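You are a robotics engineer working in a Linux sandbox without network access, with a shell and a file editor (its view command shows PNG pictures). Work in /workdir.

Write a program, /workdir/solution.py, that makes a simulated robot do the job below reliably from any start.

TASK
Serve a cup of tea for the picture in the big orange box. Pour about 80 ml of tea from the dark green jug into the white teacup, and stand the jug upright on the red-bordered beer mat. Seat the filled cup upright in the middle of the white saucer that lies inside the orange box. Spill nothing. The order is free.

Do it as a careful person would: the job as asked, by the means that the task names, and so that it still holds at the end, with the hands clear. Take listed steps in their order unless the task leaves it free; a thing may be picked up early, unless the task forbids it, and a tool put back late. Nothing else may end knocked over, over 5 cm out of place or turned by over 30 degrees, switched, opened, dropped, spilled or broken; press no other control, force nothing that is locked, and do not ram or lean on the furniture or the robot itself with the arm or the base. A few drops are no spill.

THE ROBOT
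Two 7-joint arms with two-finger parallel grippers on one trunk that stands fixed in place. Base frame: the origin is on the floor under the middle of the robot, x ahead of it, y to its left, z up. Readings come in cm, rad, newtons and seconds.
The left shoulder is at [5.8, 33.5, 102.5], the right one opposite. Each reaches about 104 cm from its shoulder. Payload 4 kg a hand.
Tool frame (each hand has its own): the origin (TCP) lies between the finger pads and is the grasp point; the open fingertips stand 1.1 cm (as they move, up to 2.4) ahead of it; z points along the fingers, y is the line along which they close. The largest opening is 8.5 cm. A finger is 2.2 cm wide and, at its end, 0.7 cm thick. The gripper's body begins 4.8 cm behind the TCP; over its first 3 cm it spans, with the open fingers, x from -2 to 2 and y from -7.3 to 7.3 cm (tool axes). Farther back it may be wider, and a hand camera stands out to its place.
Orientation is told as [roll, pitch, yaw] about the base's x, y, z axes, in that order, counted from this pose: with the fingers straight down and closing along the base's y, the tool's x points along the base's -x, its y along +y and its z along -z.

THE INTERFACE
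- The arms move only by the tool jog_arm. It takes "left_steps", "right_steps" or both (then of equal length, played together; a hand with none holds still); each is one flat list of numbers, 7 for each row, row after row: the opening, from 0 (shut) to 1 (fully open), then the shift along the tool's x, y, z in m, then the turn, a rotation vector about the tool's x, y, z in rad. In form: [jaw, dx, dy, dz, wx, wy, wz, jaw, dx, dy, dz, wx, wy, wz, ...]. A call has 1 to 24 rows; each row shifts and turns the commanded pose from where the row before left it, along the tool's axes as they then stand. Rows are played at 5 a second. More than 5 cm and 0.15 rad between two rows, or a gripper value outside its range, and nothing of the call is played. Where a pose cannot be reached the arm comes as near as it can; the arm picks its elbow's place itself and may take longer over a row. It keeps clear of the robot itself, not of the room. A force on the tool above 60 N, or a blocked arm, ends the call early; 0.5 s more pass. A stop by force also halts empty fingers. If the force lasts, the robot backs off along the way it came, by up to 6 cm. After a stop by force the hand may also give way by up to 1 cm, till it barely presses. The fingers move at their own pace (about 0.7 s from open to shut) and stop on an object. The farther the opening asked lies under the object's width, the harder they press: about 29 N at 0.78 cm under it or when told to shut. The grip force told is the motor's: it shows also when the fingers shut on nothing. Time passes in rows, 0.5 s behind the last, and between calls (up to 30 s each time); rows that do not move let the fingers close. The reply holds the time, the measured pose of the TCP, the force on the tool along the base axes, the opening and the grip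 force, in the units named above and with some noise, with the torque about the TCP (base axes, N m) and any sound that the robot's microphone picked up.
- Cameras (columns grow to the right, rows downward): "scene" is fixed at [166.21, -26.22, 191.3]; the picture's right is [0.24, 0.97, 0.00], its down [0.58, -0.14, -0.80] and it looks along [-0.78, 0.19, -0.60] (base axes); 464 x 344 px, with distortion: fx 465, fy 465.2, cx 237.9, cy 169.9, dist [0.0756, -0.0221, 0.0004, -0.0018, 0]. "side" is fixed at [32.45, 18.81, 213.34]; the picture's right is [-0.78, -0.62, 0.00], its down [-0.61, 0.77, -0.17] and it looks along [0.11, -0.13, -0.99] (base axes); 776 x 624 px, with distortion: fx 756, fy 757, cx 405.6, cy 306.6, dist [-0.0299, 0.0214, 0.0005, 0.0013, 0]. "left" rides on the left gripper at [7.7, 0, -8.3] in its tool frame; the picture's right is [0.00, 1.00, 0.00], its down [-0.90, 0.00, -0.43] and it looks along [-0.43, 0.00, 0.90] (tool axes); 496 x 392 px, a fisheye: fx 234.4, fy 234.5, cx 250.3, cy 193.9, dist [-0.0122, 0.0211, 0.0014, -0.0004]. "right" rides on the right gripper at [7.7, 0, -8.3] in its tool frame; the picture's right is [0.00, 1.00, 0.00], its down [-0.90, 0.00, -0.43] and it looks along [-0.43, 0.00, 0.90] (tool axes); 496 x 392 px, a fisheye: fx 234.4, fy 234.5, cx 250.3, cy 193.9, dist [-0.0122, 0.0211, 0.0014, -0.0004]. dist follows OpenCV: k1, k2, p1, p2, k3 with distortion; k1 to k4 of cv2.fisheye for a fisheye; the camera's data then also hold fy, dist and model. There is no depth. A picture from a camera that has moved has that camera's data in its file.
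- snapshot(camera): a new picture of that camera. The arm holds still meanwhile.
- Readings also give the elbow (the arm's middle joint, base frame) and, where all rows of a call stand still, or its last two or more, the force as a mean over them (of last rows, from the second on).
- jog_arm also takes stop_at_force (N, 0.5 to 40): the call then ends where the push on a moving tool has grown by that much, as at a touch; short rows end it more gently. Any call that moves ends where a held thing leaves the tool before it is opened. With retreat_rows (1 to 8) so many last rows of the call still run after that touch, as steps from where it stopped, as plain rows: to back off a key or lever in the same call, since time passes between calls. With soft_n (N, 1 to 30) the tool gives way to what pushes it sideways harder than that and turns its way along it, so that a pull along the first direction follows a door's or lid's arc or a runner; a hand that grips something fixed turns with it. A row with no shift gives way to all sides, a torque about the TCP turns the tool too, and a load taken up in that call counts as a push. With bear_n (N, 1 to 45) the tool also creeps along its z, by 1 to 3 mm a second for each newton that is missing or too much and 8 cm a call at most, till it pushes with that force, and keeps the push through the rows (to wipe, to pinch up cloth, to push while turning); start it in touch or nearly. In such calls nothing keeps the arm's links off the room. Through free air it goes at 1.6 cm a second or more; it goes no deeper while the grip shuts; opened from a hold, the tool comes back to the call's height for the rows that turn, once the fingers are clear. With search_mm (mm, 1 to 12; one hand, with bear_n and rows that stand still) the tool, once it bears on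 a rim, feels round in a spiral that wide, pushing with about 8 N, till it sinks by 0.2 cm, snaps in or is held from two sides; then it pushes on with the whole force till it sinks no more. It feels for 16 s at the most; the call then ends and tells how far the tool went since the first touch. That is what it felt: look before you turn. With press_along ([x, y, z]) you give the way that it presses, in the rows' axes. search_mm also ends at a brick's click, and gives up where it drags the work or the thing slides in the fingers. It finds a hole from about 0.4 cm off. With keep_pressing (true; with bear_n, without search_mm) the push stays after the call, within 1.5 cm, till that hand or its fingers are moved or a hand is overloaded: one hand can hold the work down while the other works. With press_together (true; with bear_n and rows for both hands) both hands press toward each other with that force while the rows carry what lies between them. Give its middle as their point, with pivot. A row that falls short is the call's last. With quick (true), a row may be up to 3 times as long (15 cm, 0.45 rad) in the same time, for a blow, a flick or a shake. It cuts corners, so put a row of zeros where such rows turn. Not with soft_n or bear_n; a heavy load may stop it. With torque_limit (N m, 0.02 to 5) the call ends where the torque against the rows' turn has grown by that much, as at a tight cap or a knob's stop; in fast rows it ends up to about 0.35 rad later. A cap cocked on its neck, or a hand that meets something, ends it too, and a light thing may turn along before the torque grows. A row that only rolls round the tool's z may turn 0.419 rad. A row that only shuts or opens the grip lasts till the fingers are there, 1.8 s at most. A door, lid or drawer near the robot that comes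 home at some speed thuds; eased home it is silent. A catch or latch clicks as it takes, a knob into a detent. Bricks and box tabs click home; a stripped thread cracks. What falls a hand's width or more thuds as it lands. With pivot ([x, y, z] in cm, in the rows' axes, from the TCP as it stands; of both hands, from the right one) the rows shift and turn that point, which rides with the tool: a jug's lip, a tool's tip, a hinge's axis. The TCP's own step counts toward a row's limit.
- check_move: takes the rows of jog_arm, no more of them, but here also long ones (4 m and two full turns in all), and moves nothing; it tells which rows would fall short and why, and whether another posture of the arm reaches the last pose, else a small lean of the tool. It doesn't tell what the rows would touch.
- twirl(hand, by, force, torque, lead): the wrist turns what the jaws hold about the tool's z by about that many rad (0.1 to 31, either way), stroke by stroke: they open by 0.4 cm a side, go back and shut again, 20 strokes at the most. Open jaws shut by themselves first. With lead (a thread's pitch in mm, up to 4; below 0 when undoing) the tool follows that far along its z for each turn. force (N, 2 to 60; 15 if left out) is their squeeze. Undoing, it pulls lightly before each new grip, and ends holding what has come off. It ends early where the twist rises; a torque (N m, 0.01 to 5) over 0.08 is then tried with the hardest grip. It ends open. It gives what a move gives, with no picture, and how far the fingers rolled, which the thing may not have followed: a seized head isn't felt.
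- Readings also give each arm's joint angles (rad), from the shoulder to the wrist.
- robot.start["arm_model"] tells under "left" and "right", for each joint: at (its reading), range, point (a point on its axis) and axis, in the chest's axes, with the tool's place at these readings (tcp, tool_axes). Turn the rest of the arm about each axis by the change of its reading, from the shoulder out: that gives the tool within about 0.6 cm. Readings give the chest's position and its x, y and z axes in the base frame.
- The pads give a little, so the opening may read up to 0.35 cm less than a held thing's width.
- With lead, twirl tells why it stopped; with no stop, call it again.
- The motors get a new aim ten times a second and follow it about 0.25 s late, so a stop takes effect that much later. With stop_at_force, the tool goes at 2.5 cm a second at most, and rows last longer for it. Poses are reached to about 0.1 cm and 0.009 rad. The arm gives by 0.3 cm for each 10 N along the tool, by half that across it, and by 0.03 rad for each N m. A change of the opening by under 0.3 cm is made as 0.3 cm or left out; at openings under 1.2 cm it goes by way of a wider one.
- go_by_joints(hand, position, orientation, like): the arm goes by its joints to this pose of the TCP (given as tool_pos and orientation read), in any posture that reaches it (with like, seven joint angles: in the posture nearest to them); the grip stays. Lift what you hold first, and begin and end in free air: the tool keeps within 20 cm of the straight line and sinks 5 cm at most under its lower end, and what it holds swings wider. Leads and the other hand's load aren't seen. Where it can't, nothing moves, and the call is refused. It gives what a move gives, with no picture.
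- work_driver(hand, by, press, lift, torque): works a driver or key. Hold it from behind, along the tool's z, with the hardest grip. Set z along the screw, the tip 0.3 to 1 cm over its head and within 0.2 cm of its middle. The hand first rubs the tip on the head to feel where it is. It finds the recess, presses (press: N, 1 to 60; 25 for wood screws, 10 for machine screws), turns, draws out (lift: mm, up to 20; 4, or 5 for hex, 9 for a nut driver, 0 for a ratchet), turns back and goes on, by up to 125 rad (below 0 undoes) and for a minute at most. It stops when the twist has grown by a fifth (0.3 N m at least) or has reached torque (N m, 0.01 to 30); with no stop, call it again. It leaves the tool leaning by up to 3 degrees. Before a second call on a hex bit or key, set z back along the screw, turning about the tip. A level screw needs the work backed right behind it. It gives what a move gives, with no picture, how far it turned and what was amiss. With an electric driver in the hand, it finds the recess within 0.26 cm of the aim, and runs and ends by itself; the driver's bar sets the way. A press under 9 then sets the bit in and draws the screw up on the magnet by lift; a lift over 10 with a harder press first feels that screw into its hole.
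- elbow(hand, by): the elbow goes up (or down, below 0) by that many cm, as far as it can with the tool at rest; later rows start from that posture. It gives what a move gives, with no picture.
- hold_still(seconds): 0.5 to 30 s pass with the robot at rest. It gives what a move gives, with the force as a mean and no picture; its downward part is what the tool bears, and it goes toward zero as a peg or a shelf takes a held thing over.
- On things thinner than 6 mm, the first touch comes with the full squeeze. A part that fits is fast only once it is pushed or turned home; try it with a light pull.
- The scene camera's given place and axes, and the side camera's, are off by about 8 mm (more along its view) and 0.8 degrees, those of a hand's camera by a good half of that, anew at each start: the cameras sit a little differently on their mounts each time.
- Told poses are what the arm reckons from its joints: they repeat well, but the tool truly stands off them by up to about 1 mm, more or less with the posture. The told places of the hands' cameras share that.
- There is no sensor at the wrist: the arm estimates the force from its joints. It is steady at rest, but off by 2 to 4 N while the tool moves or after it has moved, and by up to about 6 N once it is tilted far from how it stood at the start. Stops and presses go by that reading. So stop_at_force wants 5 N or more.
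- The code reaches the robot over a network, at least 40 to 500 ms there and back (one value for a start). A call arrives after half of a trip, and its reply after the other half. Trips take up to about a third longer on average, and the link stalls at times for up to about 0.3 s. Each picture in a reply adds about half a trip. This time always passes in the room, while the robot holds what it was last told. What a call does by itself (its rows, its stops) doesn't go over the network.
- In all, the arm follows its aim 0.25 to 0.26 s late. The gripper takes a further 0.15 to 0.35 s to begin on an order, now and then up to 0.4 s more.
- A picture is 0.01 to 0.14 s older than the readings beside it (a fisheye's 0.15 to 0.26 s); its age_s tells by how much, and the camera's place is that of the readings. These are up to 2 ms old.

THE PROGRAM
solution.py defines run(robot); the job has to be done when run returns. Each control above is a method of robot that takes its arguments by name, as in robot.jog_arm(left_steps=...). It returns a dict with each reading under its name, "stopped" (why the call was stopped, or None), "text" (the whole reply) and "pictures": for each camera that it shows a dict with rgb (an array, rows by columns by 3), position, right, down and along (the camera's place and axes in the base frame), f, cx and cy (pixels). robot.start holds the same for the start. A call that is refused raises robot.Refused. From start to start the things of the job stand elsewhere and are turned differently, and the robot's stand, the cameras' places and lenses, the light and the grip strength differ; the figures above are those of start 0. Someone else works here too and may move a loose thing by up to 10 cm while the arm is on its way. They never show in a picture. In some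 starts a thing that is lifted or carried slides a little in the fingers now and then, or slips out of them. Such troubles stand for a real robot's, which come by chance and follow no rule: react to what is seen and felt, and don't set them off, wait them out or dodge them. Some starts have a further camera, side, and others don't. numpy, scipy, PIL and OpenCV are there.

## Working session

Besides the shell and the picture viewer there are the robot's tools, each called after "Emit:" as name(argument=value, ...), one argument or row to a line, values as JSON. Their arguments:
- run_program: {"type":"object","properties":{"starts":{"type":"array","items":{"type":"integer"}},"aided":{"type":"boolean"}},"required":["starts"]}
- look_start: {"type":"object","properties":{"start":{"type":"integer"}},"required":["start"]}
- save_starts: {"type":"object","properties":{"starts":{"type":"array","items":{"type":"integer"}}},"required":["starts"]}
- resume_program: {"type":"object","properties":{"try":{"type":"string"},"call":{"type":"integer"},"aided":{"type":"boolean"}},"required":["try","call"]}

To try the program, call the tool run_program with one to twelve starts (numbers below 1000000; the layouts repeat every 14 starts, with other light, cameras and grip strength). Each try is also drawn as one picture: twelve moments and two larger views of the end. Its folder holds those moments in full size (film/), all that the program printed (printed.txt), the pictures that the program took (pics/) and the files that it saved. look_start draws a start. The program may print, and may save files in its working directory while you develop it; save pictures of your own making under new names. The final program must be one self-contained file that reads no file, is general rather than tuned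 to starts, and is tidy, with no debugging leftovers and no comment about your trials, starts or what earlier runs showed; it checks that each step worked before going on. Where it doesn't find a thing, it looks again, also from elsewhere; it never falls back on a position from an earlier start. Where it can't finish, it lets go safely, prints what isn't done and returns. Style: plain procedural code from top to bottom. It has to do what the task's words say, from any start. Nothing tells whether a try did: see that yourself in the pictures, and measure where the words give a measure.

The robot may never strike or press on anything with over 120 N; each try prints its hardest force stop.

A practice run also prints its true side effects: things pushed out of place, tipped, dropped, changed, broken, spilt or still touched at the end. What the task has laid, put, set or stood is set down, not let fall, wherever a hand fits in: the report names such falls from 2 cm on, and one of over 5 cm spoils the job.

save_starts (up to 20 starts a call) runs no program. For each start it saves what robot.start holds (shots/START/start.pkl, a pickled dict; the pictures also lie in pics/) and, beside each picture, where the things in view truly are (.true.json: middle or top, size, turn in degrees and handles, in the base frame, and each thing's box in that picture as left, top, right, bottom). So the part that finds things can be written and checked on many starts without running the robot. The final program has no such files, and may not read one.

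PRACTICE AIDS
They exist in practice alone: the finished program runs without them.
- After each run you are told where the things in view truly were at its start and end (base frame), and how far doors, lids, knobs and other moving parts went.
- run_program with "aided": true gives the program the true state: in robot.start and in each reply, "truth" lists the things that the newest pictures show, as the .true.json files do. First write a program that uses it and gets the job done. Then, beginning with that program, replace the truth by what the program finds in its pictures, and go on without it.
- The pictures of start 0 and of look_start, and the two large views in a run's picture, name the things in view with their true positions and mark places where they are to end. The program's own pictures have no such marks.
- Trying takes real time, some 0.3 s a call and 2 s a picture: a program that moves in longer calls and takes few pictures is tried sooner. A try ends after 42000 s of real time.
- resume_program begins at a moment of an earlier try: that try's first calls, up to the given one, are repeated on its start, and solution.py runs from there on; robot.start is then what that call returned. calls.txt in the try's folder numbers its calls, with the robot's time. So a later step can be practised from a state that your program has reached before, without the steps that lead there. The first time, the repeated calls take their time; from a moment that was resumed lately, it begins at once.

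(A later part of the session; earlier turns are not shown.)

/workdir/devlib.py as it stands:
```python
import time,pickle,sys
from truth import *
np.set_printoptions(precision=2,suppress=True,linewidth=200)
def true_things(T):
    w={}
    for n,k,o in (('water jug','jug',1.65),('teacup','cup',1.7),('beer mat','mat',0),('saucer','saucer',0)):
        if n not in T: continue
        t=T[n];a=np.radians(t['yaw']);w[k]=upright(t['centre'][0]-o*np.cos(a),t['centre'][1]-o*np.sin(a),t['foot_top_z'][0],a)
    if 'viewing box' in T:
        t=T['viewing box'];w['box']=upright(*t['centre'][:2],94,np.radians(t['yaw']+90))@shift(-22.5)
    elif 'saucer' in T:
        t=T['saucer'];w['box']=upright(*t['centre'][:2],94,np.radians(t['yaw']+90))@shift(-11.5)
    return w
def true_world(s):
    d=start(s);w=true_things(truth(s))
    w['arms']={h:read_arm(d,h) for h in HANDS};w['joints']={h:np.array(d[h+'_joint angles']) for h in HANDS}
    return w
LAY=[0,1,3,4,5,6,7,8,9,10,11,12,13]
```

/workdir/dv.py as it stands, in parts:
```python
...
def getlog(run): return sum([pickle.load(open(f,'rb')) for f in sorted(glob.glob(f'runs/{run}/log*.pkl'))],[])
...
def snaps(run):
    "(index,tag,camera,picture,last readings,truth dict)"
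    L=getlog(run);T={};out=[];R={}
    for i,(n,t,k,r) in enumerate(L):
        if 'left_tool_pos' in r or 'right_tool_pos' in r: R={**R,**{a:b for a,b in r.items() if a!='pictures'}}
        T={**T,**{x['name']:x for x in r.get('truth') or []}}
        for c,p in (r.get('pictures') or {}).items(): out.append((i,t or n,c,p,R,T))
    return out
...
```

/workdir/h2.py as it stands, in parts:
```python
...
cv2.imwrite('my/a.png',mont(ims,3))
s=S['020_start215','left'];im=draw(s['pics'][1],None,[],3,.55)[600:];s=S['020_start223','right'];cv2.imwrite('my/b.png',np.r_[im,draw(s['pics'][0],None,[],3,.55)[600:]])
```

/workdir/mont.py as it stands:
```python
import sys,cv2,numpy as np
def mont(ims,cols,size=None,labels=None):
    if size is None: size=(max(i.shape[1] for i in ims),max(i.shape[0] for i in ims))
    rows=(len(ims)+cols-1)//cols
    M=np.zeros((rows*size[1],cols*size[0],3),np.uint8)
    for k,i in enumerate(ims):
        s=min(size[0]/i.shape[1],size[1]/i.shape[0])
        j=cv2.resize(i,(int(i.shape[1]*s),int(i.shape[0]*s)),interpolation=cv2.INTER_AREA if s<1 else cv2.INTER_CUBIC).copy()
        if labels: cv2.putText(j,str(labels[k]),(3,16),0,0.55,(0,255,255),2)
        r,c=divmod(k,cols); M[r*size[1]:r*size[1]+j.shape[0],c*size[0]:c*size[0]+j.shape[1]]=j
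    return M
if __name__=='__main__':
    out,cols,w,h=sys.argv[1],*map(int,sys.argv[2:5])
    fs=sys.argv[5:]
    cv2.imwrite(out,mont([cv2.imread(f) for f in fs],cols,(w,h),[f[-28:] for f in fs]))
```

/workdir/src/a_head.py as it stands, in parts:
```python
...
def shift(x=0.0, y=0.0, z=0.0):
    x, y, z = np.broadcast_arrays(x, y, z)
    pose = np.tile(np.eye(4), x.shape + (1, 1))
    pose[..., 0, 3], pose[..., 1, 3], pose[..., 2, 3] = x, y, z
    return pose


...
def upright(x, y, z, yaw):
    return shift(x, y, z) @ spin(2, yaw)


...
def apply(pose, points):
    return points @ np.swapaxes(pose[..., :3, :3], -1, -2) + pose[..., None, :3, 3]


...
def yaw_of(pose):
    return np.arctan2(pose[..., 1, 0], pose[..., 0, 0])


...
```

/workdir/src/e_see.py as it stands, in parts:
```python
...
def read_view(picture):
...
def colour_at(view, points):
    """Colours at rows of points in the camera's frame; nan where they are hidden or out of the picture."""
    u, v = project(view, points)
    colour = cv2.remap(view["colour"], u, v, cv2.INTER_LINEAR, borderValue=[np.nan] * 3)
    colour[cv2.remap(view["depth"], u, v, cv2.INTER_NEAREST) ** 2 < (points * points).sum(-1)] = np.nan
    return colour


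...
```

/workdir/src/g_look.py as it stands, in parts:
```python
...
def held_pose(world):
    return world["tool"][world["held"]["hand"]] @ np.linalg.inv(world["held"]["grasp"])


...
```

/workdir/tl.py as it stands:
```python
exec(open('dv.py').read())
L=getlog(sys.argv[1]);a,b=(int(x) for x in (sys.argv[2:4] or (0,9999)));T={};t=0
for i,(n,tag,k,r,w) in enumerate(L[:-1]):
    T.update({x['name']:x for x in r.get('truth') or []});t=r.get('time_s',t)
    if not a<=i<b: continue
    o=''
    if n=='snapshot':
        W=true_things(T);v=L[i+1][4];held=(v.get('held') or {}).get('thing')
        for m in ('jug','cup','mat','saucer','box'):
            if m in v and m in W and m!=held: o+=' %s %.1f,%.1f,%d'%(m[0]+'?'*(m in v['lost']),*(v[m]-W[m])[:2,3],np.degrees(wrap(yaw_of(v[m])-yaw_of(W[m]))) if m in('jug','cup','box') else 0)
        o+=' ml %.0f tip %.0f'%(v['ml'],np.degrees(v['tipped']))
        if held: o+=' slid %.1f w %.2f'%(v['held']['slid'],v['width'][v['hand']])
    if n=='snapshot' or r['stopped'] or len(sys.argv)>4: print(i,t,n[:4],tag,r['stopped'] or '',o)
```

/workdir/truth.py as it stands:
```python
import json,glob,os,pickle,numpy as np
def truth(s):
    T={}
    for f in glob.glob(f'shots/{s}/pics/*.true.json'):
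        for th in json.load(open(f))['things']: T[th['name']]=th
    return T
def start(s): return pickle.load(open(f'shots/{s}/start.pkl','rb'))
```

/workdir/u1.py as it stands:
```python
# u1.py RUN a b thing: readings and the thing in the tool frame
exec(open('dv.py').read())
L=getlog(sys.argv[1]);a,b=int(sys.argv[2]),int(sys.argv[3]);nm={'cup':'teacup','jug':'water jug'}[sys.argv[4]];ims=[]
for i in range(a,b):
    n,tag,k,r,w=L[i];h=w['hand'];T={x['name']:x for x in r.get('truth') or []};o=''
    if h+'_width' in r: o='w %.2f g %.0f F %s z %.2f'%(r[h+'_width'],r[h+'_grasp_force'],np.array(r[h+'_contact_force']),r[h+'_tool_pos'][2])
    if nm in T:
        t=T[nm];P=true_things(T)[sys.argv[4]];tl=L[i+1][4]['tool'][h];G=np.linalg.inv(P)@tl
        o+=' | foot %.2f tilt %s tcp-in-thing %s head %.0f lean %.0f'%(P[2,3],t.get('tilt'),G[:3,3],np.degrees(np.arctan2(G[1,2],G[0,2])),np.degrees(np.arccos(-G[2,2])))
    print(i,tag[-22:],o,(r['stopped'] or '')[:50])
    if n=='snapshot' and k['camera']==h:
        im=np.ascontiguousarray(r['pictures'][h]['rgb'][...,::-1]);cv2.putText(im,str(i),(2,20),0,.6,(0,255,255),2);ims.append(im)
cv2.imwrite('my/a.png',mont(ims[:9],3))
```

Emit:
run_program(
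  starts=[252,253,256,257,258,259,260,261,262,263,264,265],
)

```text
start 252: the program ran to its end; ended at 463 s after 291 calls; force stops 0; side effects: none; picture: runs/027_start252/film.png
truly, at the start (base frame, cm): water jug middle [58.2, 35.6, 98.3], turned -57.0 degrees; teacup middle [59.6, 11.2, 97.1], turned -170.0 degrees; beer mat middle [80.0, 5.6, 94.1], turned -59.0 degrees; saucer middle [62.0, -34.0, 101.6], turned -90.0 degrees; viewing box middle [73.0, -34.0, 116.4], turned -90.0 degrees
truly, at the end (base frame, cm): water jug middle [79.2, 6.9, 98.5], turned 121.0 degrees; teacup middle [60.8, -35.0, 104.0], turned -144.0 degrees; beer mat middle [80.0, 5.6, 94.1], turned -59.0 degrees; saucer middle [62.0, -34.0, 101.6], turned -90.0 degrees
The left hand is to move the jug.
The left hand is to pour the jug.
Trouble: the jug has slid in the fingers
The left hand is to pour the jug.
The right hand is to serve the cup.
Done, with about 82 ml of tea in the cup.
calls 293 pics 102 real 1808

start 253: the program ran to its end; ended at 329 s after 196 calls; force stops 0; side effects: none; picture: runs/027_start253/film.png
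truly, at the start (base frame, cm): water jug middle [36.6, 18.4, 98.3], turned 0.0 degrees; teacup middle [55.2, 8.7, 97.1], turned -98.0 degrees; beer mat middle [72.3, 30.0, 94.1], turned -57.0 degrees; saucer middle [42.0, -35.7, 101.6], turned -90.0 degrees; viewing box middle [53.0, -35.7, 116.4], turned -90.0 degrees
truly, at the end (base frame, cm): water jug middle [72.4, 31.4, 98.5], turned 85.0 degrees; teacup middle [41.6, -37.3, 104.0], turned -105.0 degrees; beer mat middle [72.3, 30.0, 94.1], turned -57.0 degrees; saucer middle [42.0, -35.7, 101.6], turned -90.0 degrees
The left hand is to pour the jug.
The left hand is to serve the cup.
Done, with about 78 ml of tea in the cup.
calls 198 pics 72 real 1525

start 256: the program ran to its end; ended at 453 s after 266 calls; force stops 0; side effects: none; picture: runs/027_start256/film.png
truly, at the start (base frame, cm): water jug middle [55.4, -15.2, 98.3], turned 64.0 degrees; teacup middle [35.3, -24.8, 97.1], turned -27.0 degrees; beer mat middle [48.2, -46.5, 94.1], turned -20.0 degrees; saucer middle [7.2, -66.4, 101.6], turned -135.0 degrees; viewing box middle [14.9, -74.2, 116.4], turned -135.0 degrees
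truly, at the end (base frame, cm): water jug middle [47.6, -45.1, 98.5], turned 116.0 degrees; teacup middle [8.9, -67.1, 104.0], turned -24.0 degrees; beer mat middle [48.2, -46.5, 94.1], turned -20.0 degrees; saucer middle [7.2, -66.4, 101.6], turned -135.0 degrees; viewing box middle [14.9, -74.2, 116.4], turned -135.0 degrees
The left hand is to move the jug.
The right hand is to pour the jug.
The right hand is to serve the cup.
Trouble: the right arm did not reach its posture: None
Done, with about 82 ml of tea in the cup.
calls 268 pics 88 real 1721

start 257: the program ran to its end; ended at 396 s after 239 calls; force stops 0; side effects: none; picture: runs/027_start257/film.png
truly, at the start (base frame, cm): water jug middle [62.0, 28.9, 98.3], turned 136.0 degrees; teacup middle [52.3, 4.9, 97.1], turned -157.0 degrees; beer mat middle [83.2, 0.1, 94.1], turned -85.0 degrees; saucer middle [57.0, -45.8, 101.6], turned -90.0 degrees
truly, at the end (base frame, cm): water jug middle [82.1, 1.0, 98.5], turned 139.0 degrees; teacup middle [55.5, -46.3, 104.0], turned -157.0 degrees; beer mat middle [83.2, 0.1, 94.1], turned -85.0 degrees; saucer middle [57.0, -45.8, 101.6], turned -90.0 degrees
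truly, parts that move: left pump handle turns from 0 (shut) to 48 (open) degrees: -0 at the start, -0 to -0 on the way, -0 at the end
The left hand is to pour the jug.
The right hand is to serve the cup.
Done, with about 78 ml of tea in the cup.
calls 241 pics 74 real 1628

start 258: the program ran to its end; ended at 330 s after 209 calls; force stops 0; side effects: none; picture: runs/027_start258/film.png
truly, at the start (base frame, cm): water jug middle [24.2, 67.0, 98.3], turned -153.0 degrees; teacup middle [41.8, 32.3, 97.1], turned -135.0 degrees; beer mat middle [31.8, 60.3, 94.1], turned -42.0 degrees; saucer middle [74.7, 5.9, 101.6], turned -45.0 degrees
truly, at the end (base frame, cm): water jug middle [31.5, 61.7, 98.5], turned 105.0 degrees; teacup middle [73.5, 5.2, 104.0], turned -152.0 degrees; beer mat middle [31.8, 60.3, 94.1], turned -42.0 degrees; saucer middle [74.7, 5.9, 101.6], turned -45.0 degrees
The left hand is to pour the jug.
Trouble: the jug does not stand as it did
The left hand is to pour the jug.
The right hand is to serve the cup.
Done, with about 75 ml of tea in the cup.
calls 211 pics 73 real 1428

start 259: the program ran to its end; ended at 493 s after 286 calls; force stops 0; side effects: spilled 19 ml or g; something was spilt; picture: runs/027_start259/film.png
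truly, at the start (base frame, cm): water jug middle [64.5, 39.2, 98.3], turned -154.0 degrees; teacup middle [45.8, 7.9, 97.1], turned -56.0 degrees; beer mat middle [61.2, 7.9, 94.1], turned -138.0 degrees; saucer middle [52.0, -32.1, 101.6], turned -90.0 degrees; viewing box middle [63.0, -32.1, 116.4], turned -90.0 degrees
truly, at the end (base frame, cm): water jug middle [61.7, 9.1, 98.5], turned 65.0 degrees; teacup middle [52.7, -33.2, 104.0], turned -59.0 degrees; beer mat middle [61.2, 7.9, 94.1], turned -138.0 degrees; saucer middle [52.0, -32.1, 101.6], turned -90.0 degrees
The left hand is to pour the jug.
The left hand is to serve the cup.
Trouble: the cup has slid in the fingers
The left hand is to serve the cup.
   [171 carry] stopped in row 8 (left hand): the held thing left the tool; the comman
Trouble: the left hand was stopped: stopped in row 8 (left hand): the held thing left the tool; the commanded pose is now the measured one
The left hand is to serve the cup.
Trouble: the cup does not stand as it did
The left hand is to serve the cup.
   [207 carry] stopped in row 5 (left hand): the held thing left the tool; the comman
Trouble: the left hand was stopped: stopped in row 5 (left hand): the held thing left the tool; the commanded pose is now the measured one
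The left hand is to serve the cup.
Not done: the cup seems to have lost tea on its way
calls 288 pics 110 real 2011

start 260: the program ran to its end; ended at 336 s after 199 calls; force stops 0; side effects: none; picture: runs/027_start260/film.png
truly, at the start (base frame, cm): water jug middle [19.9, 46.3, 98.3], turned 154.0 degrees; teacup middle [38.0, 49.8, 97.1], turned -135.0 degrees; beer mat middle [18.0, 67.5, 94.1], turned 5.0 degrees; saucer middle [68.9, 11.8, 101.6], turned -45.0 degrees; viewing box middle [76.6, 19.5, 116.4], turned -45.0 degrees
truly, at the end (base frame, cm): water jug middle [17.4, 69.0, 98.5], turned 120.0 degrees; teacup middle [67.2, 11.8, 104.0], turned -180.0 degrees; beer mat middle [18.0, 67.5, 94.1], turned 5.0 degrees; saucer middle [68.9, 11.8, 101.6], turned -45.0 degrees
The left hand is to pour the jug.
The left hand is to serve the cup.
Done, with about 78 ml of tea in the cup.
calls 201 pics 72 real 1526

start 261: the program ran to its end; ended at 672 s after 437 calls; force stops 0; side effects: none; picture: runs/027_start261/film.png
truly, at the start (base frame, cm): water jug middle [18.6, 63.2, 98.3], turned -159.0 degrees; teacup middle [34.2, 48.5, 97.1], turned -163.0 degrees; beer mat middle [34.4, 89.4, 94.1], turned 29.0 degrees; saucer middle [58.7, 21.9, 101.6], turned -45.0 degrees; viewing box middle [66.5, 29.7, 116.4], turned -45.0 degrees
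truly, at the end (base frame, cm): water jug middle [18.6, 63.2, 98.3], turned -159.0 degrees; teacup middle [-6.2, 32.8, 3.1], turned 63.0 degrees; beer mat middle [34.4, 89.4, 94.1], turned 29.0 degrees; saucer middle [58.7, 21.9, 101.6], turned -45.0 degrees
The left hand is to move the cup.
   [89 put/set_down/set_jaw] heard: thud, thud
Heard: thud, thud
Trouble: not to be found: cup
Trouble: not to be found: cup
Trouble: not to be found: cup
Trouble: not to be found: cup
Trouble: not to be found: cup
Trouble: not to be found: cup
Not done: the cup holds about 0 ml of tea; the jug does not stand on the beer mat; the cup does not sit in the middle of the saucer
calls 439 pics 125 real 1651

start 262: the program ran to its end; ended at 455 s after 282 calls; force stops 0; side effects: none; picture: runs/027_start262/film.png
truly, at the start (base frame, cm): water jug middle [71.9, 45.1, 98.3], turned 168.0 degrees; teacup middle [53.3, 13.6, 97.1], turned 22.0 degrees; beer mat middle [74.8, 16.5, 94.1], turned 83.0 degrees; saucer middle [58.2, -30.0, 101.6], turned -90.0 degrees; viewing box middle [69.2, -30.0, 116.4], turned -90.0 degrees
truly, at the end (base frame, cm): water jug middle [74.9, 17.7, 98.5], turned 83.0 degrees; teacup middle [58.9, -28.5, 104.0], turned 58.0 degrees; beer mat middle [74.8, 16.5, 94.1], turned 83.0 degrees; saucer middle [58.2, -30.0, 101.6], turned -90.0 degrees
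The right hand is to move the cup.
The left hand is to pour the jug.
The right hand is to serve the cup.
Done, with about 84 ml of tea in the cup.
calls 284 pics 83 real 1786

start 263: the program ran to its end; ended at 349 s after 212 calls; force stops 0; side effects: none; picture: runs/027_start263/film.png
truly, at the start (base frame, cm): water jug middle [58.0, 14.7, 98.3], turned -168.0 degrees; teacup middle [41.1, 3.9, 97.1], turned -77.0 degrees; beer mat middle [55.6, 3.6, 94.1], turned -29.0 degrees; saucer middle [45.8, -35.0, 101.6], turned -90.0 degrees; viewing box middle [56.8, -35.0, 116.4], turned -90.0 degrees
truly, at the end (base frame, cm): water jug middle [56.3, 4.7, 98.5], turned 56.0 degrees; teacup middle [47.1, -36.3, 104.0], turned -48.0 degrees; beer mat middle [55.6, 3.6, 94.1], turned -29.0 degrees; saucer middle [45.8, -35.0, 101.6], turned -90.0 degrees
The left hand is to pour the jug.
The left hand is to serve the cup.
Done, with about 85 ml of tea in the cup.
calls 214 pics 79 real 1536

start 264: the program ran to its end; ended at 293 s after 194 calls; force stops 0; side effects: none; picture: runs/027_start264/film.png
truly, at the start (base frame, cm): water jug middle [11.0, 58.0, 98.3], turned 143.0 degrees; teacup middle [41.7, 51.9, 97.1], turned -129.0 degrees; beer mat middle [25.6, 59.8, 94.1], turned -117.0 degrees; saucer middle [68.0, 5.6, 101.6], turned -45.0 degrees; viewing box middle [75.7, 13.4, 116.4], turned -45.0 degrees
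truly, at the end (base frame, cm): water jug middle [24.5, 61.0, 98.5], turned 137.0 degrees; teacup middle [66.5, 5.0, 104.0], turned -151.0 degrees; beer mat middle [25.6, 59.8, 94.1], turned -117.0 degrees; saucer middle [68.0, 5.6, 101.6], turned -45.0 degrees
The left hand is to pour the jug.
The left hand is to serve the cup.
Done, with about 78 ml of tea in the cup.
calls 196 pics 68 real 1356

start 265: the simulator could not run this start; take another
```

```bash
cd /workdir; OMP_NUM_THREADS=1 python u1.py 027_start261 58 93 cup | cut -c1-200; OMP_NUM_THREADS=1 python - <<'E'
exec(open('dv.py').read())
L=getlog('027_start261');B=upright(66.5,29.7,94,np.radians(45))@shift(-22.5)
for i in (5,20,40,50,60,70,80,86,88,89,90):
    w=L[i][4];I=np.linalg.inv(B)
    print(i,L[i][1][:15],{n:(I@w[n])[:3,3].round(1).tolist() for n in ('box','jug','cup','mat') if n in w},'yaw %.1f'%np.degrees(yaw_of(I@w['box'])) if 'box' in w else '',(I@held_pose(w))[:3,3] if w['held'] else '')
E
```

```text
58 pick  
59 pick w 8.53 g 0 F [ 0.8 -1.4  0. ] z 98.37 
60 pick/set_jaw w 8.04 g 25 F [ 0.6 -1.3  0. ] z 98.40 
61 pick  
62 pick w 8.04 g 24 F [ 0.8 -0.1 -3.6] z 99.93 
63 d/check_box/fixed_view  
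64 carry/look_round  
65 carry w 8.04 g 25 F [ 1.5 -2.8 -1.5] z 99.90 
66 d/check_box/fixed_view  
67 carry/look_round  
68 carry w 8.04 g 24 F [ 0.1 -1.4 -2.3] z 99.91 
69 d/check_box/fixed_view  
70 carry/look_round  
71 carry w 8.04 g 25 F [ 1.8 -0.8 -3.1] z 99.71 
72 d/check_box/fixed_view  
73 carry/look_round  
74 carry w 8.04 g 24 F [-0.4 -0.8 -1.6] z 99.90 
75 d/check_box/fixed_view  
76 carry/look_round  
77 carry w 8.04 g 25 F [ 0.4  0.9 -3.7] z 99.85 
78 d/check_box/fixed_view  
79 carry/look_round  
80 carry w 8.04 g 25 F [ 0.5 -0.9 -1.6] z 99.86 
81 d/check_box/fixed_view  
82 carry/look_round  
83 carry w 8.04 g 25 F [ 0.9 -0.4 -2.4] z 99.87 
84 d/check_box/fixed_view  
85 carry/look_round  
86 put w 8.04 g 25 F [-0.2 -1.1 -3.3] z 99.58 
87 t/set_down/still_holds w 8.04 g 25 F [-0.2 -1.2 -3.3] z 99.60 
88 put/set_down w 8.04 g 25 F [-1.1 -1.2  0.3] z 98.38 stopped in row 14 (left hand): the force on the to
89 put/set_down/set_jaw w 8.53 g 0 F [-1.   0.7 -0.3] z 98.38 
90 put w 8.53 g 0 F [-0.8  0.8 -1.3] z 107.55 
91 put  
92 y/look_at/travel/swing w 8.53 g 0 F [ 0.5 -0.4 -3. ] z 110.93 
5 locate_box/draw {'box': [0.4, -0.8, -0.0]} yaw 0.1 
20 survey/look_at/ {'box': [0.4, -0.8, -0.0]} yaw 0.1 
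40 pick/travel/swi {'box': [0.0, -0.1, -0.0], 'jug': [13.8, 56.7, 0.0], 'cup': [14.2, 35.4, 0.0], 'mat': [41.7, 64.6, 0.0]} yaw -0.1 
50 pick/travel/swi {'box': [0.0, -0.1, -0.0], 'jug': [13.8, 56.7, 0.0], 'cup': [14.2, 35.4, 0.0], 'mat': [41.7, 64.6, 0.0]} yaw -0.1 
60 pick/set_jaw {'box': [-0.0, -0.0, -0.0], 'jug': [13.8, 56.7, 0.0], 'cup': [14.3, 35.2, 0.0], 'mat': [41.7, 64.6, 0.0]} yaw -0.1 
70 carry/look_roun {'box': [-0.0, -0.0, -0.0], 'jug': [13.8, 56.7, 0.0], 'cup': [14.3, 35.2, 0.0], 'mat': [41.7, 64.6, 0.0]} yaw -0.1 [24.55 46.32  1.54]
80 carry {'box': [-0.0, -0.0, -0.0], 'jug': [13.8, 56.7, 0.0], 'cup': [14.3, 35.2, 0.0], 'mat': [41.7, 64.7, -0.0]} yaw -0.1 [23.27 62.39  1.48]
86 put {'box': [-0.0, -0.0, -0.0], 'jug': [13.8, 56.7, 0.0], 'cup': [14.3, 35.2, 0.0], 'mat': [41.7, 64.7, -0.0]} yaw -0.1 [12.12 71.89  1.5 ]
88 put/set_down {'box': [-0.0, -0.0, -0.0], 'jug': [13.8, 56.7, 0.0], 'cup': [14.3, 35.2, 0.0], 'mat': [41.7, 64.7, -0.0]} yaw -0.1 [12.14 71.89  1.23]
89 put/set_down/se {'box': [-0.0, -0.0, -0.0], 'jug': [13.8, 56.7, 0.0], 'cup': [12.2, 71.9, -0.0], 'mat': [41.7, 64.7, -0.0]} yaw -0.1 
90 put {'box': [-0.0, -0.0, -0.0], 'jug': [13.8, 56.7, 0.0], 'cup': [12.2, 71.9, -0.0], 'mat': [41.7, 64.7, -0.0]} yaw -0.1 
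```

View /workdir/runs/027_start261/film.png

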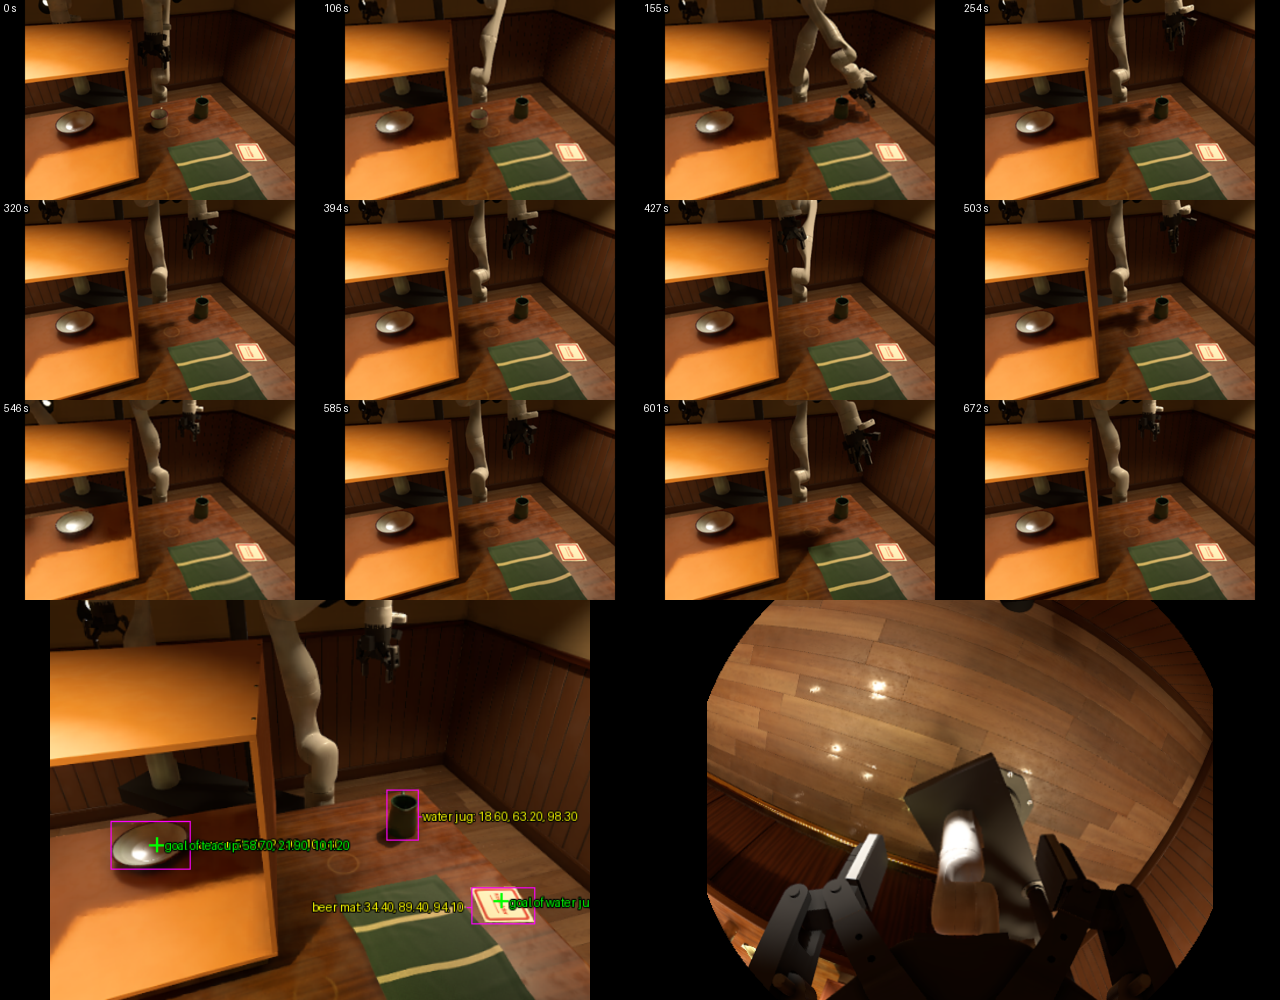

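View /workdir/my/a.png

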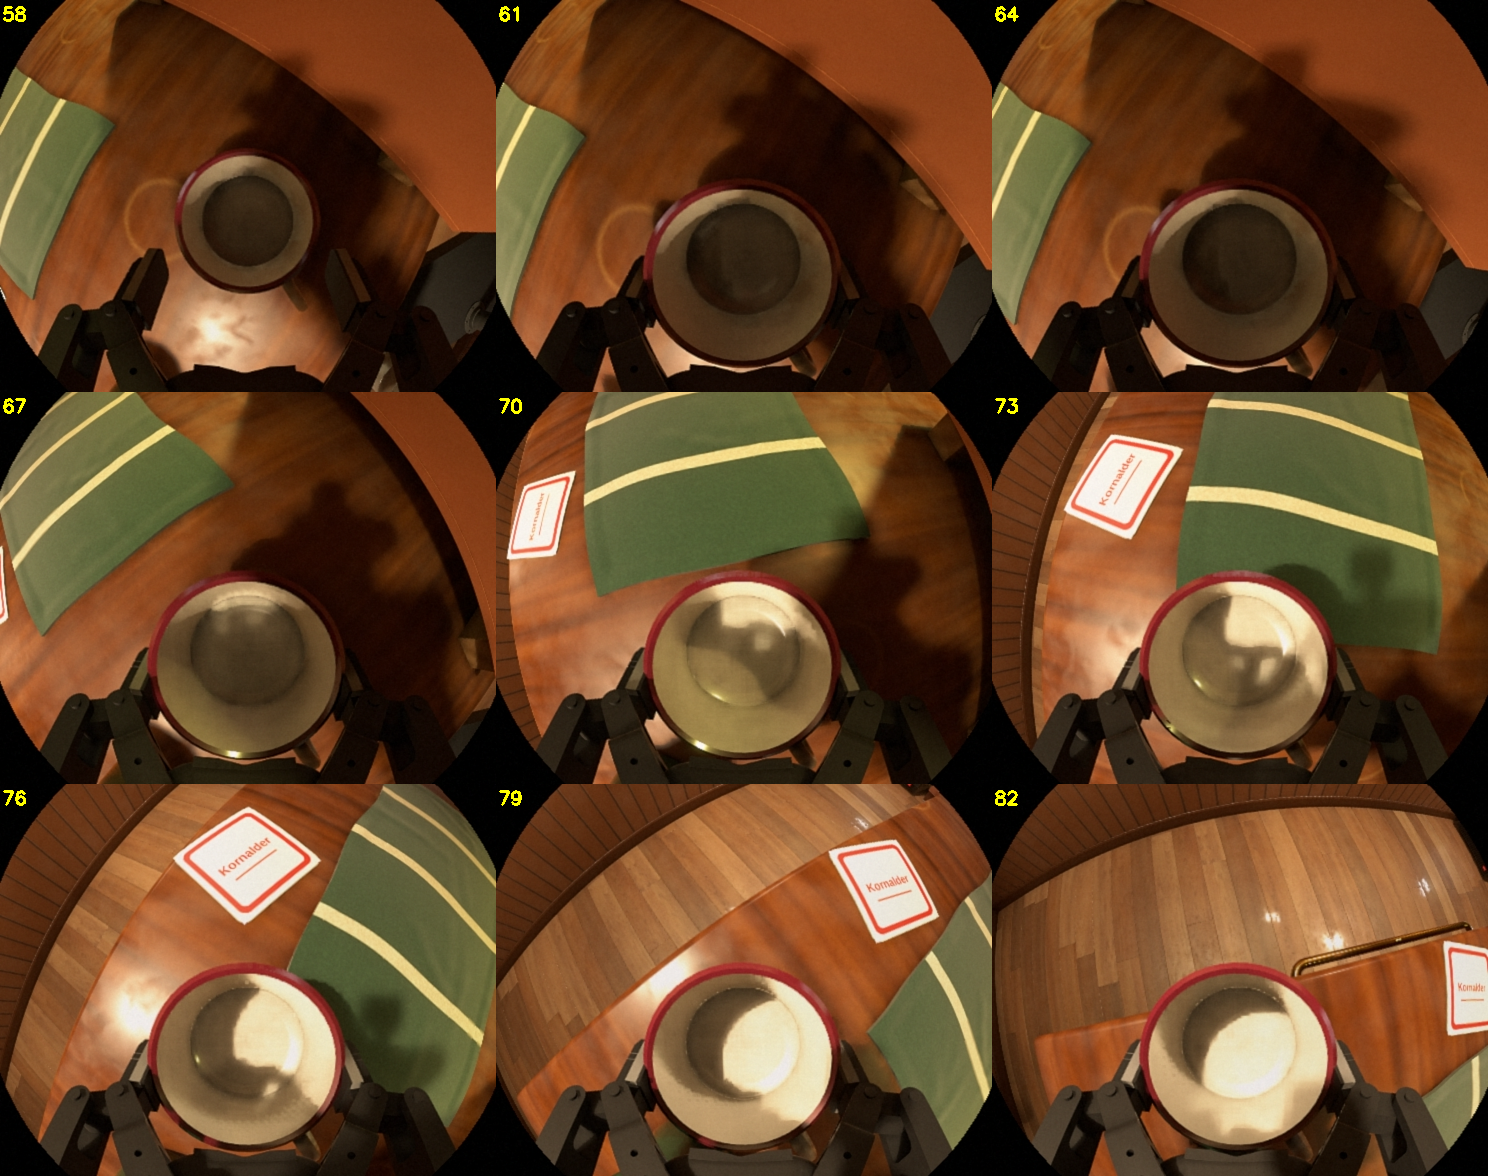

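```bash
cd /workdir && cat devlib.py; cat > z12.py <<'E'
exec(open('dv.py').read())
ims=[]
for n in LAY:
    W=true_world(n);S=start(n);v=read_view(S['pictures']['scene'])
    x,y=np.meshgrid(np.arange(-15,60,.25),np.arange(25,105,.25));X=np.stack([x,y,0*x],-1)
    col=np.exp(colour_at(v,apply(np.linalg.inv(v['eye'])@W['box'],X)))-10
    im=np.ascontiguousarray((np.clip(np.nan_to_num(col)/255,0,1)**.55*255).astype(np.uint8)[...,::-1])
    im[(63-25)*4,::3]=(255,255,0);im[::3,60]=(255,255,0)
    cv2.putText(im,str(n),(2,20),0,.7,(0,255,255),2);ims.append(im)
    print(n,{k:(np.linalg.inv(W['box'])@W[k])[:2,3].round().tolist() for k in ('jug','cup','mat')})
cv2.imwrite('my/b.png',mont(ims,5))
E
OMP_NUM_THREADS=1 python z12.py;  OMP_NUM_THREADS=1 python tl.py 027_start259 125 240 all | grep -v -e check_box -e travel | cut -c1-130
```

```text
import time,pickle,sys
from truth import *
np.set_printoptions(precision=2,suppress=True,linewidth=200)
def true_things(T):
    w={}
    for n,k,o in (('water jug','jug',1.65),('teacup','cup',1.7),('beer mat','mat',0),('saucer','saucer',0)):
        if n not in T: continue
        t=T[n];a=np.radians(t['yaw']);w[k]=upright(t['centre'][0]-o*np.cos(a),t['centre'][1]-o*np.sin(a),t['foot_top_z'][0],a)
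    if 'viewing box' in T:
        t=T['viewing box'];w['box']=upright(*t['centre'][:2],94,np.radians(t['yaw']+90))@shift(-22.5)
    elif 'saucer' in T:
        t=T['saucer'];w['box']=upright(*t['centre'][:2],94,np.radians(t['yaw']+90))@shift(-11.5)
    return w
def true_world(s):
    d=start(s);w=true_things(truth(s))
    w['arms']={h:read_arm(d,h) for h in HANDS};w['joints']={h:np.array(d[h+'_joint angles']) for h in HANDS}
    return w
LAY=[0,1,3,4,5,6,7,8,9,10,11,12,13]
0 {'jug': [7.0, 71.0], 'cup': [11.0, 45.0], 'mat': [30.0, 40.0]}
1 {'jug': [4.0, 54.0], 'cup': [25.0, 46.0], 'mat': [42.0, 66.0]}
3 {'jug': [4.0, 65.0], 'cup': [9.0, 42.0], 'mat': [16.0, 76.0]}
4 {'jug': [10.0, 69.0], 'cup': [0.0, 49.0], 'mat': [26.0, 43.0]}
5 {'jug': [18.0, 74.0], 'cup': [8.0, 51.0], 'mat': [38.0, 46.0]}
6 {'jug': [20.0, 78.0], 'cup': [9.0, 42.0], 'mat': [20.0, 69.0]}
7 {'jug': [25.0, 72.0], 'cup': [4.0, 41.0], 'mat': [21.0, 40.0]}
8 {'jug': [2.0, 57.0], 'cup': [18.0, 49.0], 'mat': [15.0, 75.0]}
9 {'jug': [14.0, 57.0], 'cup': [14.0, 35.0], 'mat': [42.0, 65.0]}
10 {'jug': [27.0, 75.0], 'cup': [5.0, 43.0], 'mat': [28.0, 46.0]}
11 {'jug': [25.0, 50.0], 'cup': [6.0, 41.0], 'mat': [21.0, 39.0]}
12 {'jug': [9.0, 76.0], 'cup': [27.0, 51.0], 'mat': [20.0, 68.0]}
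13 {'jug': [1.0, 81.0], 'cup': [12.0, 45.0], 'mat': [21.0, 70.0]}
125 196.1 jog_ put/set_down stopped in row 10 (left hand): the force on the tool changed by as much as was asked; the commanded po
126 197.8 hold put/set_down/still_holds  
127 199.6 jog_ put/set_down stopped in row 6 (left hand): the force on the tool changed by as much as was asked; the commanded pos
128 201.9 jog_ put/set_down/set_jaw  
129 204.8 jog_ put  
130 204.8 snap put   ml 78 tip 73
135 229.6 snap pick/look_round   ml 78 tip 73
136 232.0 jog_ pick  
137 235.1 jog_ pick  
138 235.1 snap pick   ml 78 tip 73
139 238.5 jog_ pick  
140 240.6 jog_ pick/set_jaw  
141 240.6 snap pick   ml 78 tip 73 slid 0.0 w 8.08
142 242.7 jog_ pick  
144 242.7 snap carry/look_round   ml 78 tip 73
145 246.3 jog_ let_go/set_down/set_jaw  
146 248.6 jog_ let_go  
153 259.4 snap survey/look_at/look_round   ml 78 tip 73
161 289.5 snap pick/look_round   ml 78 tip 73
162 291.8 jog_ pick  
163 294.7 jog_ pick  
164 294.7 snap pick   ml 78 tip 73
165 298.0 jog_ pick  
166 300.0 jog_ pick/set_jaw  
167 300.0 snap pick   ml 78 tip 73 slid 0.0 w 8.08
168 301.9 jog_ pick  
170 301.9 snap carry/look_round   ml 78 tip 73 slid 0.0 w 8.08
171 305.1 jog_ carry stopped in row 8 (left hand): the held thing left the tool; the commanded pose is now the measured one 
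172 306.8 hold let_go/still_holds  
173 308.4 hold let_go/set_down/still_holds  
174 310.1 hold let_go/set_down/still_holds  
175 312.6 jog_ let_go/set_down/set_jaw  
176 314.9 jog_ let_go  
182 323.1 snap survey/look_at/look_round   ml 78 tip 73
191 356.2 snap pick/look_round   ml 78 tip 73
194 359.7 snap pick/look_round   ml 78 tip 73
195 362.2 jog_ pick  
196 365.1 jog_ pick  
197 365.1 snap pick   ml 78 tip 73
198 368.1 jog_ pick  
199 370.2 jog_ pick/set_jaw  
200 370.2 snap pick   ml 78 tip 73 slid 0.0 w 8.08
201 372.3 jog_ pick  
203 372.3 snap carry/look_round   ml 78 tip 73 slid 0.0 w 8.08
204 375.4 jog_ carry  
206 375.4 snap carry/look_round   ml 78 tip 73 slid 0.0 w 8.08
207 377.7 jog_ carry stopped in row 5 (left hand): the held thing left the tool; the commanded pose is now the measured one 
208 379.4 hold let_go/still_holds  
209 381.1 hold let_go/set_down/still_holds  
210 382.8 hold let_go/set_down/still_holds  
211 385.2 jog_ let_go/set_down/set_jaw  
212 387.5 jog_ let_go  
217 393.2 snap survey/look_at/look_round   ml 78 tip 73
221 407.7 snap pick/look_round   ml 78 tip 73
222 410.0 jog_ pick  
223 412.9 jog_ pick  
224 412.9 snap pick   ml 78 tip 73
225 416.0 jog_ pick  
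226 418.3 jog_ pick/set_jaw  
227 418.3 snap pick   ml 78 tip 73 slid 0.0 w 8.00
228 420.2 jog_ pick  
230 420.2 snap carry/look_round   ml 78 tip 73 slid 0.0 w 8.00
231 423.3 jog_ carry  
233 423.3 snap carry/look_round   ml 78 tip 73 slid 0.0 w 8.00
234 425.8 go_b carry/swing  
236 425.8 snap carry/look_round   ml 78 tip 73 slid 0.0 w 8.00
237 428.1 go_b carry/swing  
239 428.1 snap carry/look_round   ml 78 tip 73 slid 0.0 w 8.00
```

View /workdir/my/b.png

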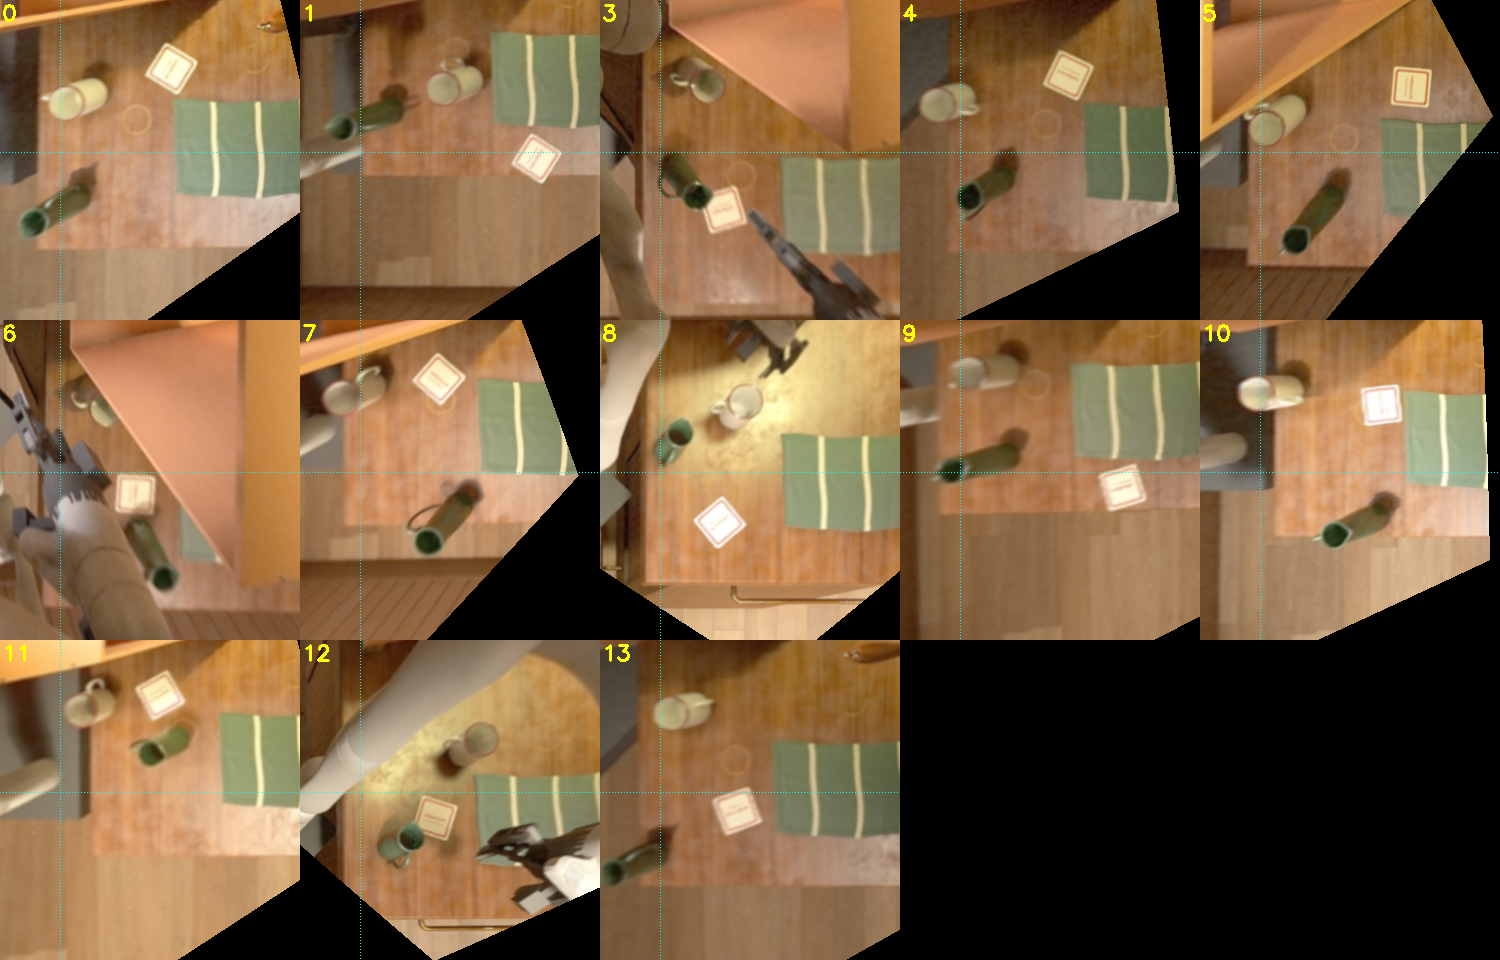

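```bash
cd /workdir && OMP_NUM_THREADS=1 python u1.py 027_start259 137 183 cup | grep -v -e fixed_view -e travel | cut -c1-130; cp my/a.png my/b.png; OMP_NUM_THREADS=1 python u1.py 027_start259 191 231 cup | grep -v -e fixed_view -e travel | cut -c1-130
```

```text
137 pick w 8.52 g 0 F [0.5 1.3 3.4] z 101.60 
138 pick  
139 pick w 8.52 g 0 F [2.1 0.5 1.7] z 98.33 
140 pick/set_jaw w 8.08 g 42 F [0.7 0.6 4.8] z 98.42 
141 pick  
142 pick w 8.12 g 24 F [-0.9  2.5  2.3] z 100.01 
144 carry/look_round  
145 et_go/set_down/set_jaw w 8.52 g 0 F [-0.3  1.4  0.3] z 100.02 
146 let_go w 8.52 g 0 F [2.7 0.9 0.2] z 106.86 
153 vey/look_at/look_round  
161 pick/look_round  
162 pick w 8.52 g 0 F [-1.9 -2.5  1.9] z 103.62 
163 pick w 8.52 g 0 F [-2.  -2.3  2.1] z 100.67 
164 pick  
165 pick w 8.52 g 0 F [-1.5 -0.5  2.6] z 98.32 
166 pick/set_jaw w 8.08 g 43 F [-1.3 -0.6  2.5] z 98.36 
167 pick  
168 pick w 8.08 g 43 F [-1.6 -2.1  0.3] z 99.82 
170 carry/look_round  
171 carry w 1.72 g 2 F [-1.4 -3.   0.7] z 108.57 stopped in row 8 (left hand): the held thing left 
172 let_go/still_holds w 0.00 g 34 F [-1.2 -1.3  1.8] z 108.58 
173 o/set_down/still_holds w 0.00 g 34 F [-1.2 -1.5  1.9] z 108.58 
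174 o/set_down/still_holds w 0.00 g 34 F [-1.2 -1.4  1.9] z 108.58 
175 et_go/set_down/set_jaw w 8.48 g 0 F [-1.3 -1.4  1.9] z 108.58 
176 let_go w 8.48 g 0 F [-1.1 -1.   1.3] z 115.57 
182 vey/look_at/look_round  
191 pick/look_round  
194 pick/look_round  
195 pick w 8.48 g 0 F [0.6 0.1 3. ] z 105.57 
196 pick w 8.48 g 0 F [0.  2.2 0.8] z 101.57 
197 pick  
198 pick w 8.48 g 0 F [0.1 0.3 2.3] z 98.41 
199 pick/set_jaw w 8.08 g 42 F [-0.2  0.8  3.1] z 98.41 
200 pick  
201 pick w 8.08 g 42 F [ 0.8  0.  -0.9] z 99.91 
203 carry/look_round  
204 carry w 8.08 g 42 F [ 1.  -0.7 -1.2] z 102.09 
206 carry/look_round  
207 carry w 7.04 g 0 F [ 0.2 -0.4  0.2] z 106.74 stopped in row 5 (left hand): the held thing left 
208 let_go/still_holds w 0.00 g 28 F [ 0.1 -0.6  0.5] z 106.78 
209 o/set_down/still_holds w 0.00 g 28 F [ 0.1 -0.7  0.4] z 106.78 
210 o/set_down/still_holds w 0.00 g 28 F [ 0.1 -0.6  0.4] z 106.78 
211 et_go/set_down/set_jaw w 8.52 g 0 F [ 0.  -0.6  0.5] z 106.78 
212 let_go w 8.52 g 0 F [1.6 0.4 1.2] z 113.80 
217 vey/look_at/look_round  
221 pick/look_round  
222 pick w 8.52 g 0 F [ 0.3 -1.   1.1] z 105.54 
223 pick w 8.52 g 0 F [0.8 0.8 1.9] z 101.59 
224 pick  
225 pick w 8.52 g 0 F [0.1 1.8 0.4] z 98.34 
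226 pick/set_jaw w 8.00 g 42 F [0.1 1.7 0.1] z 98.38 
227 pick  
228 pick w 8.00 g 42 F [ 1.4  1.  -2.3] z 99.90 
230 carry/look_round  
```

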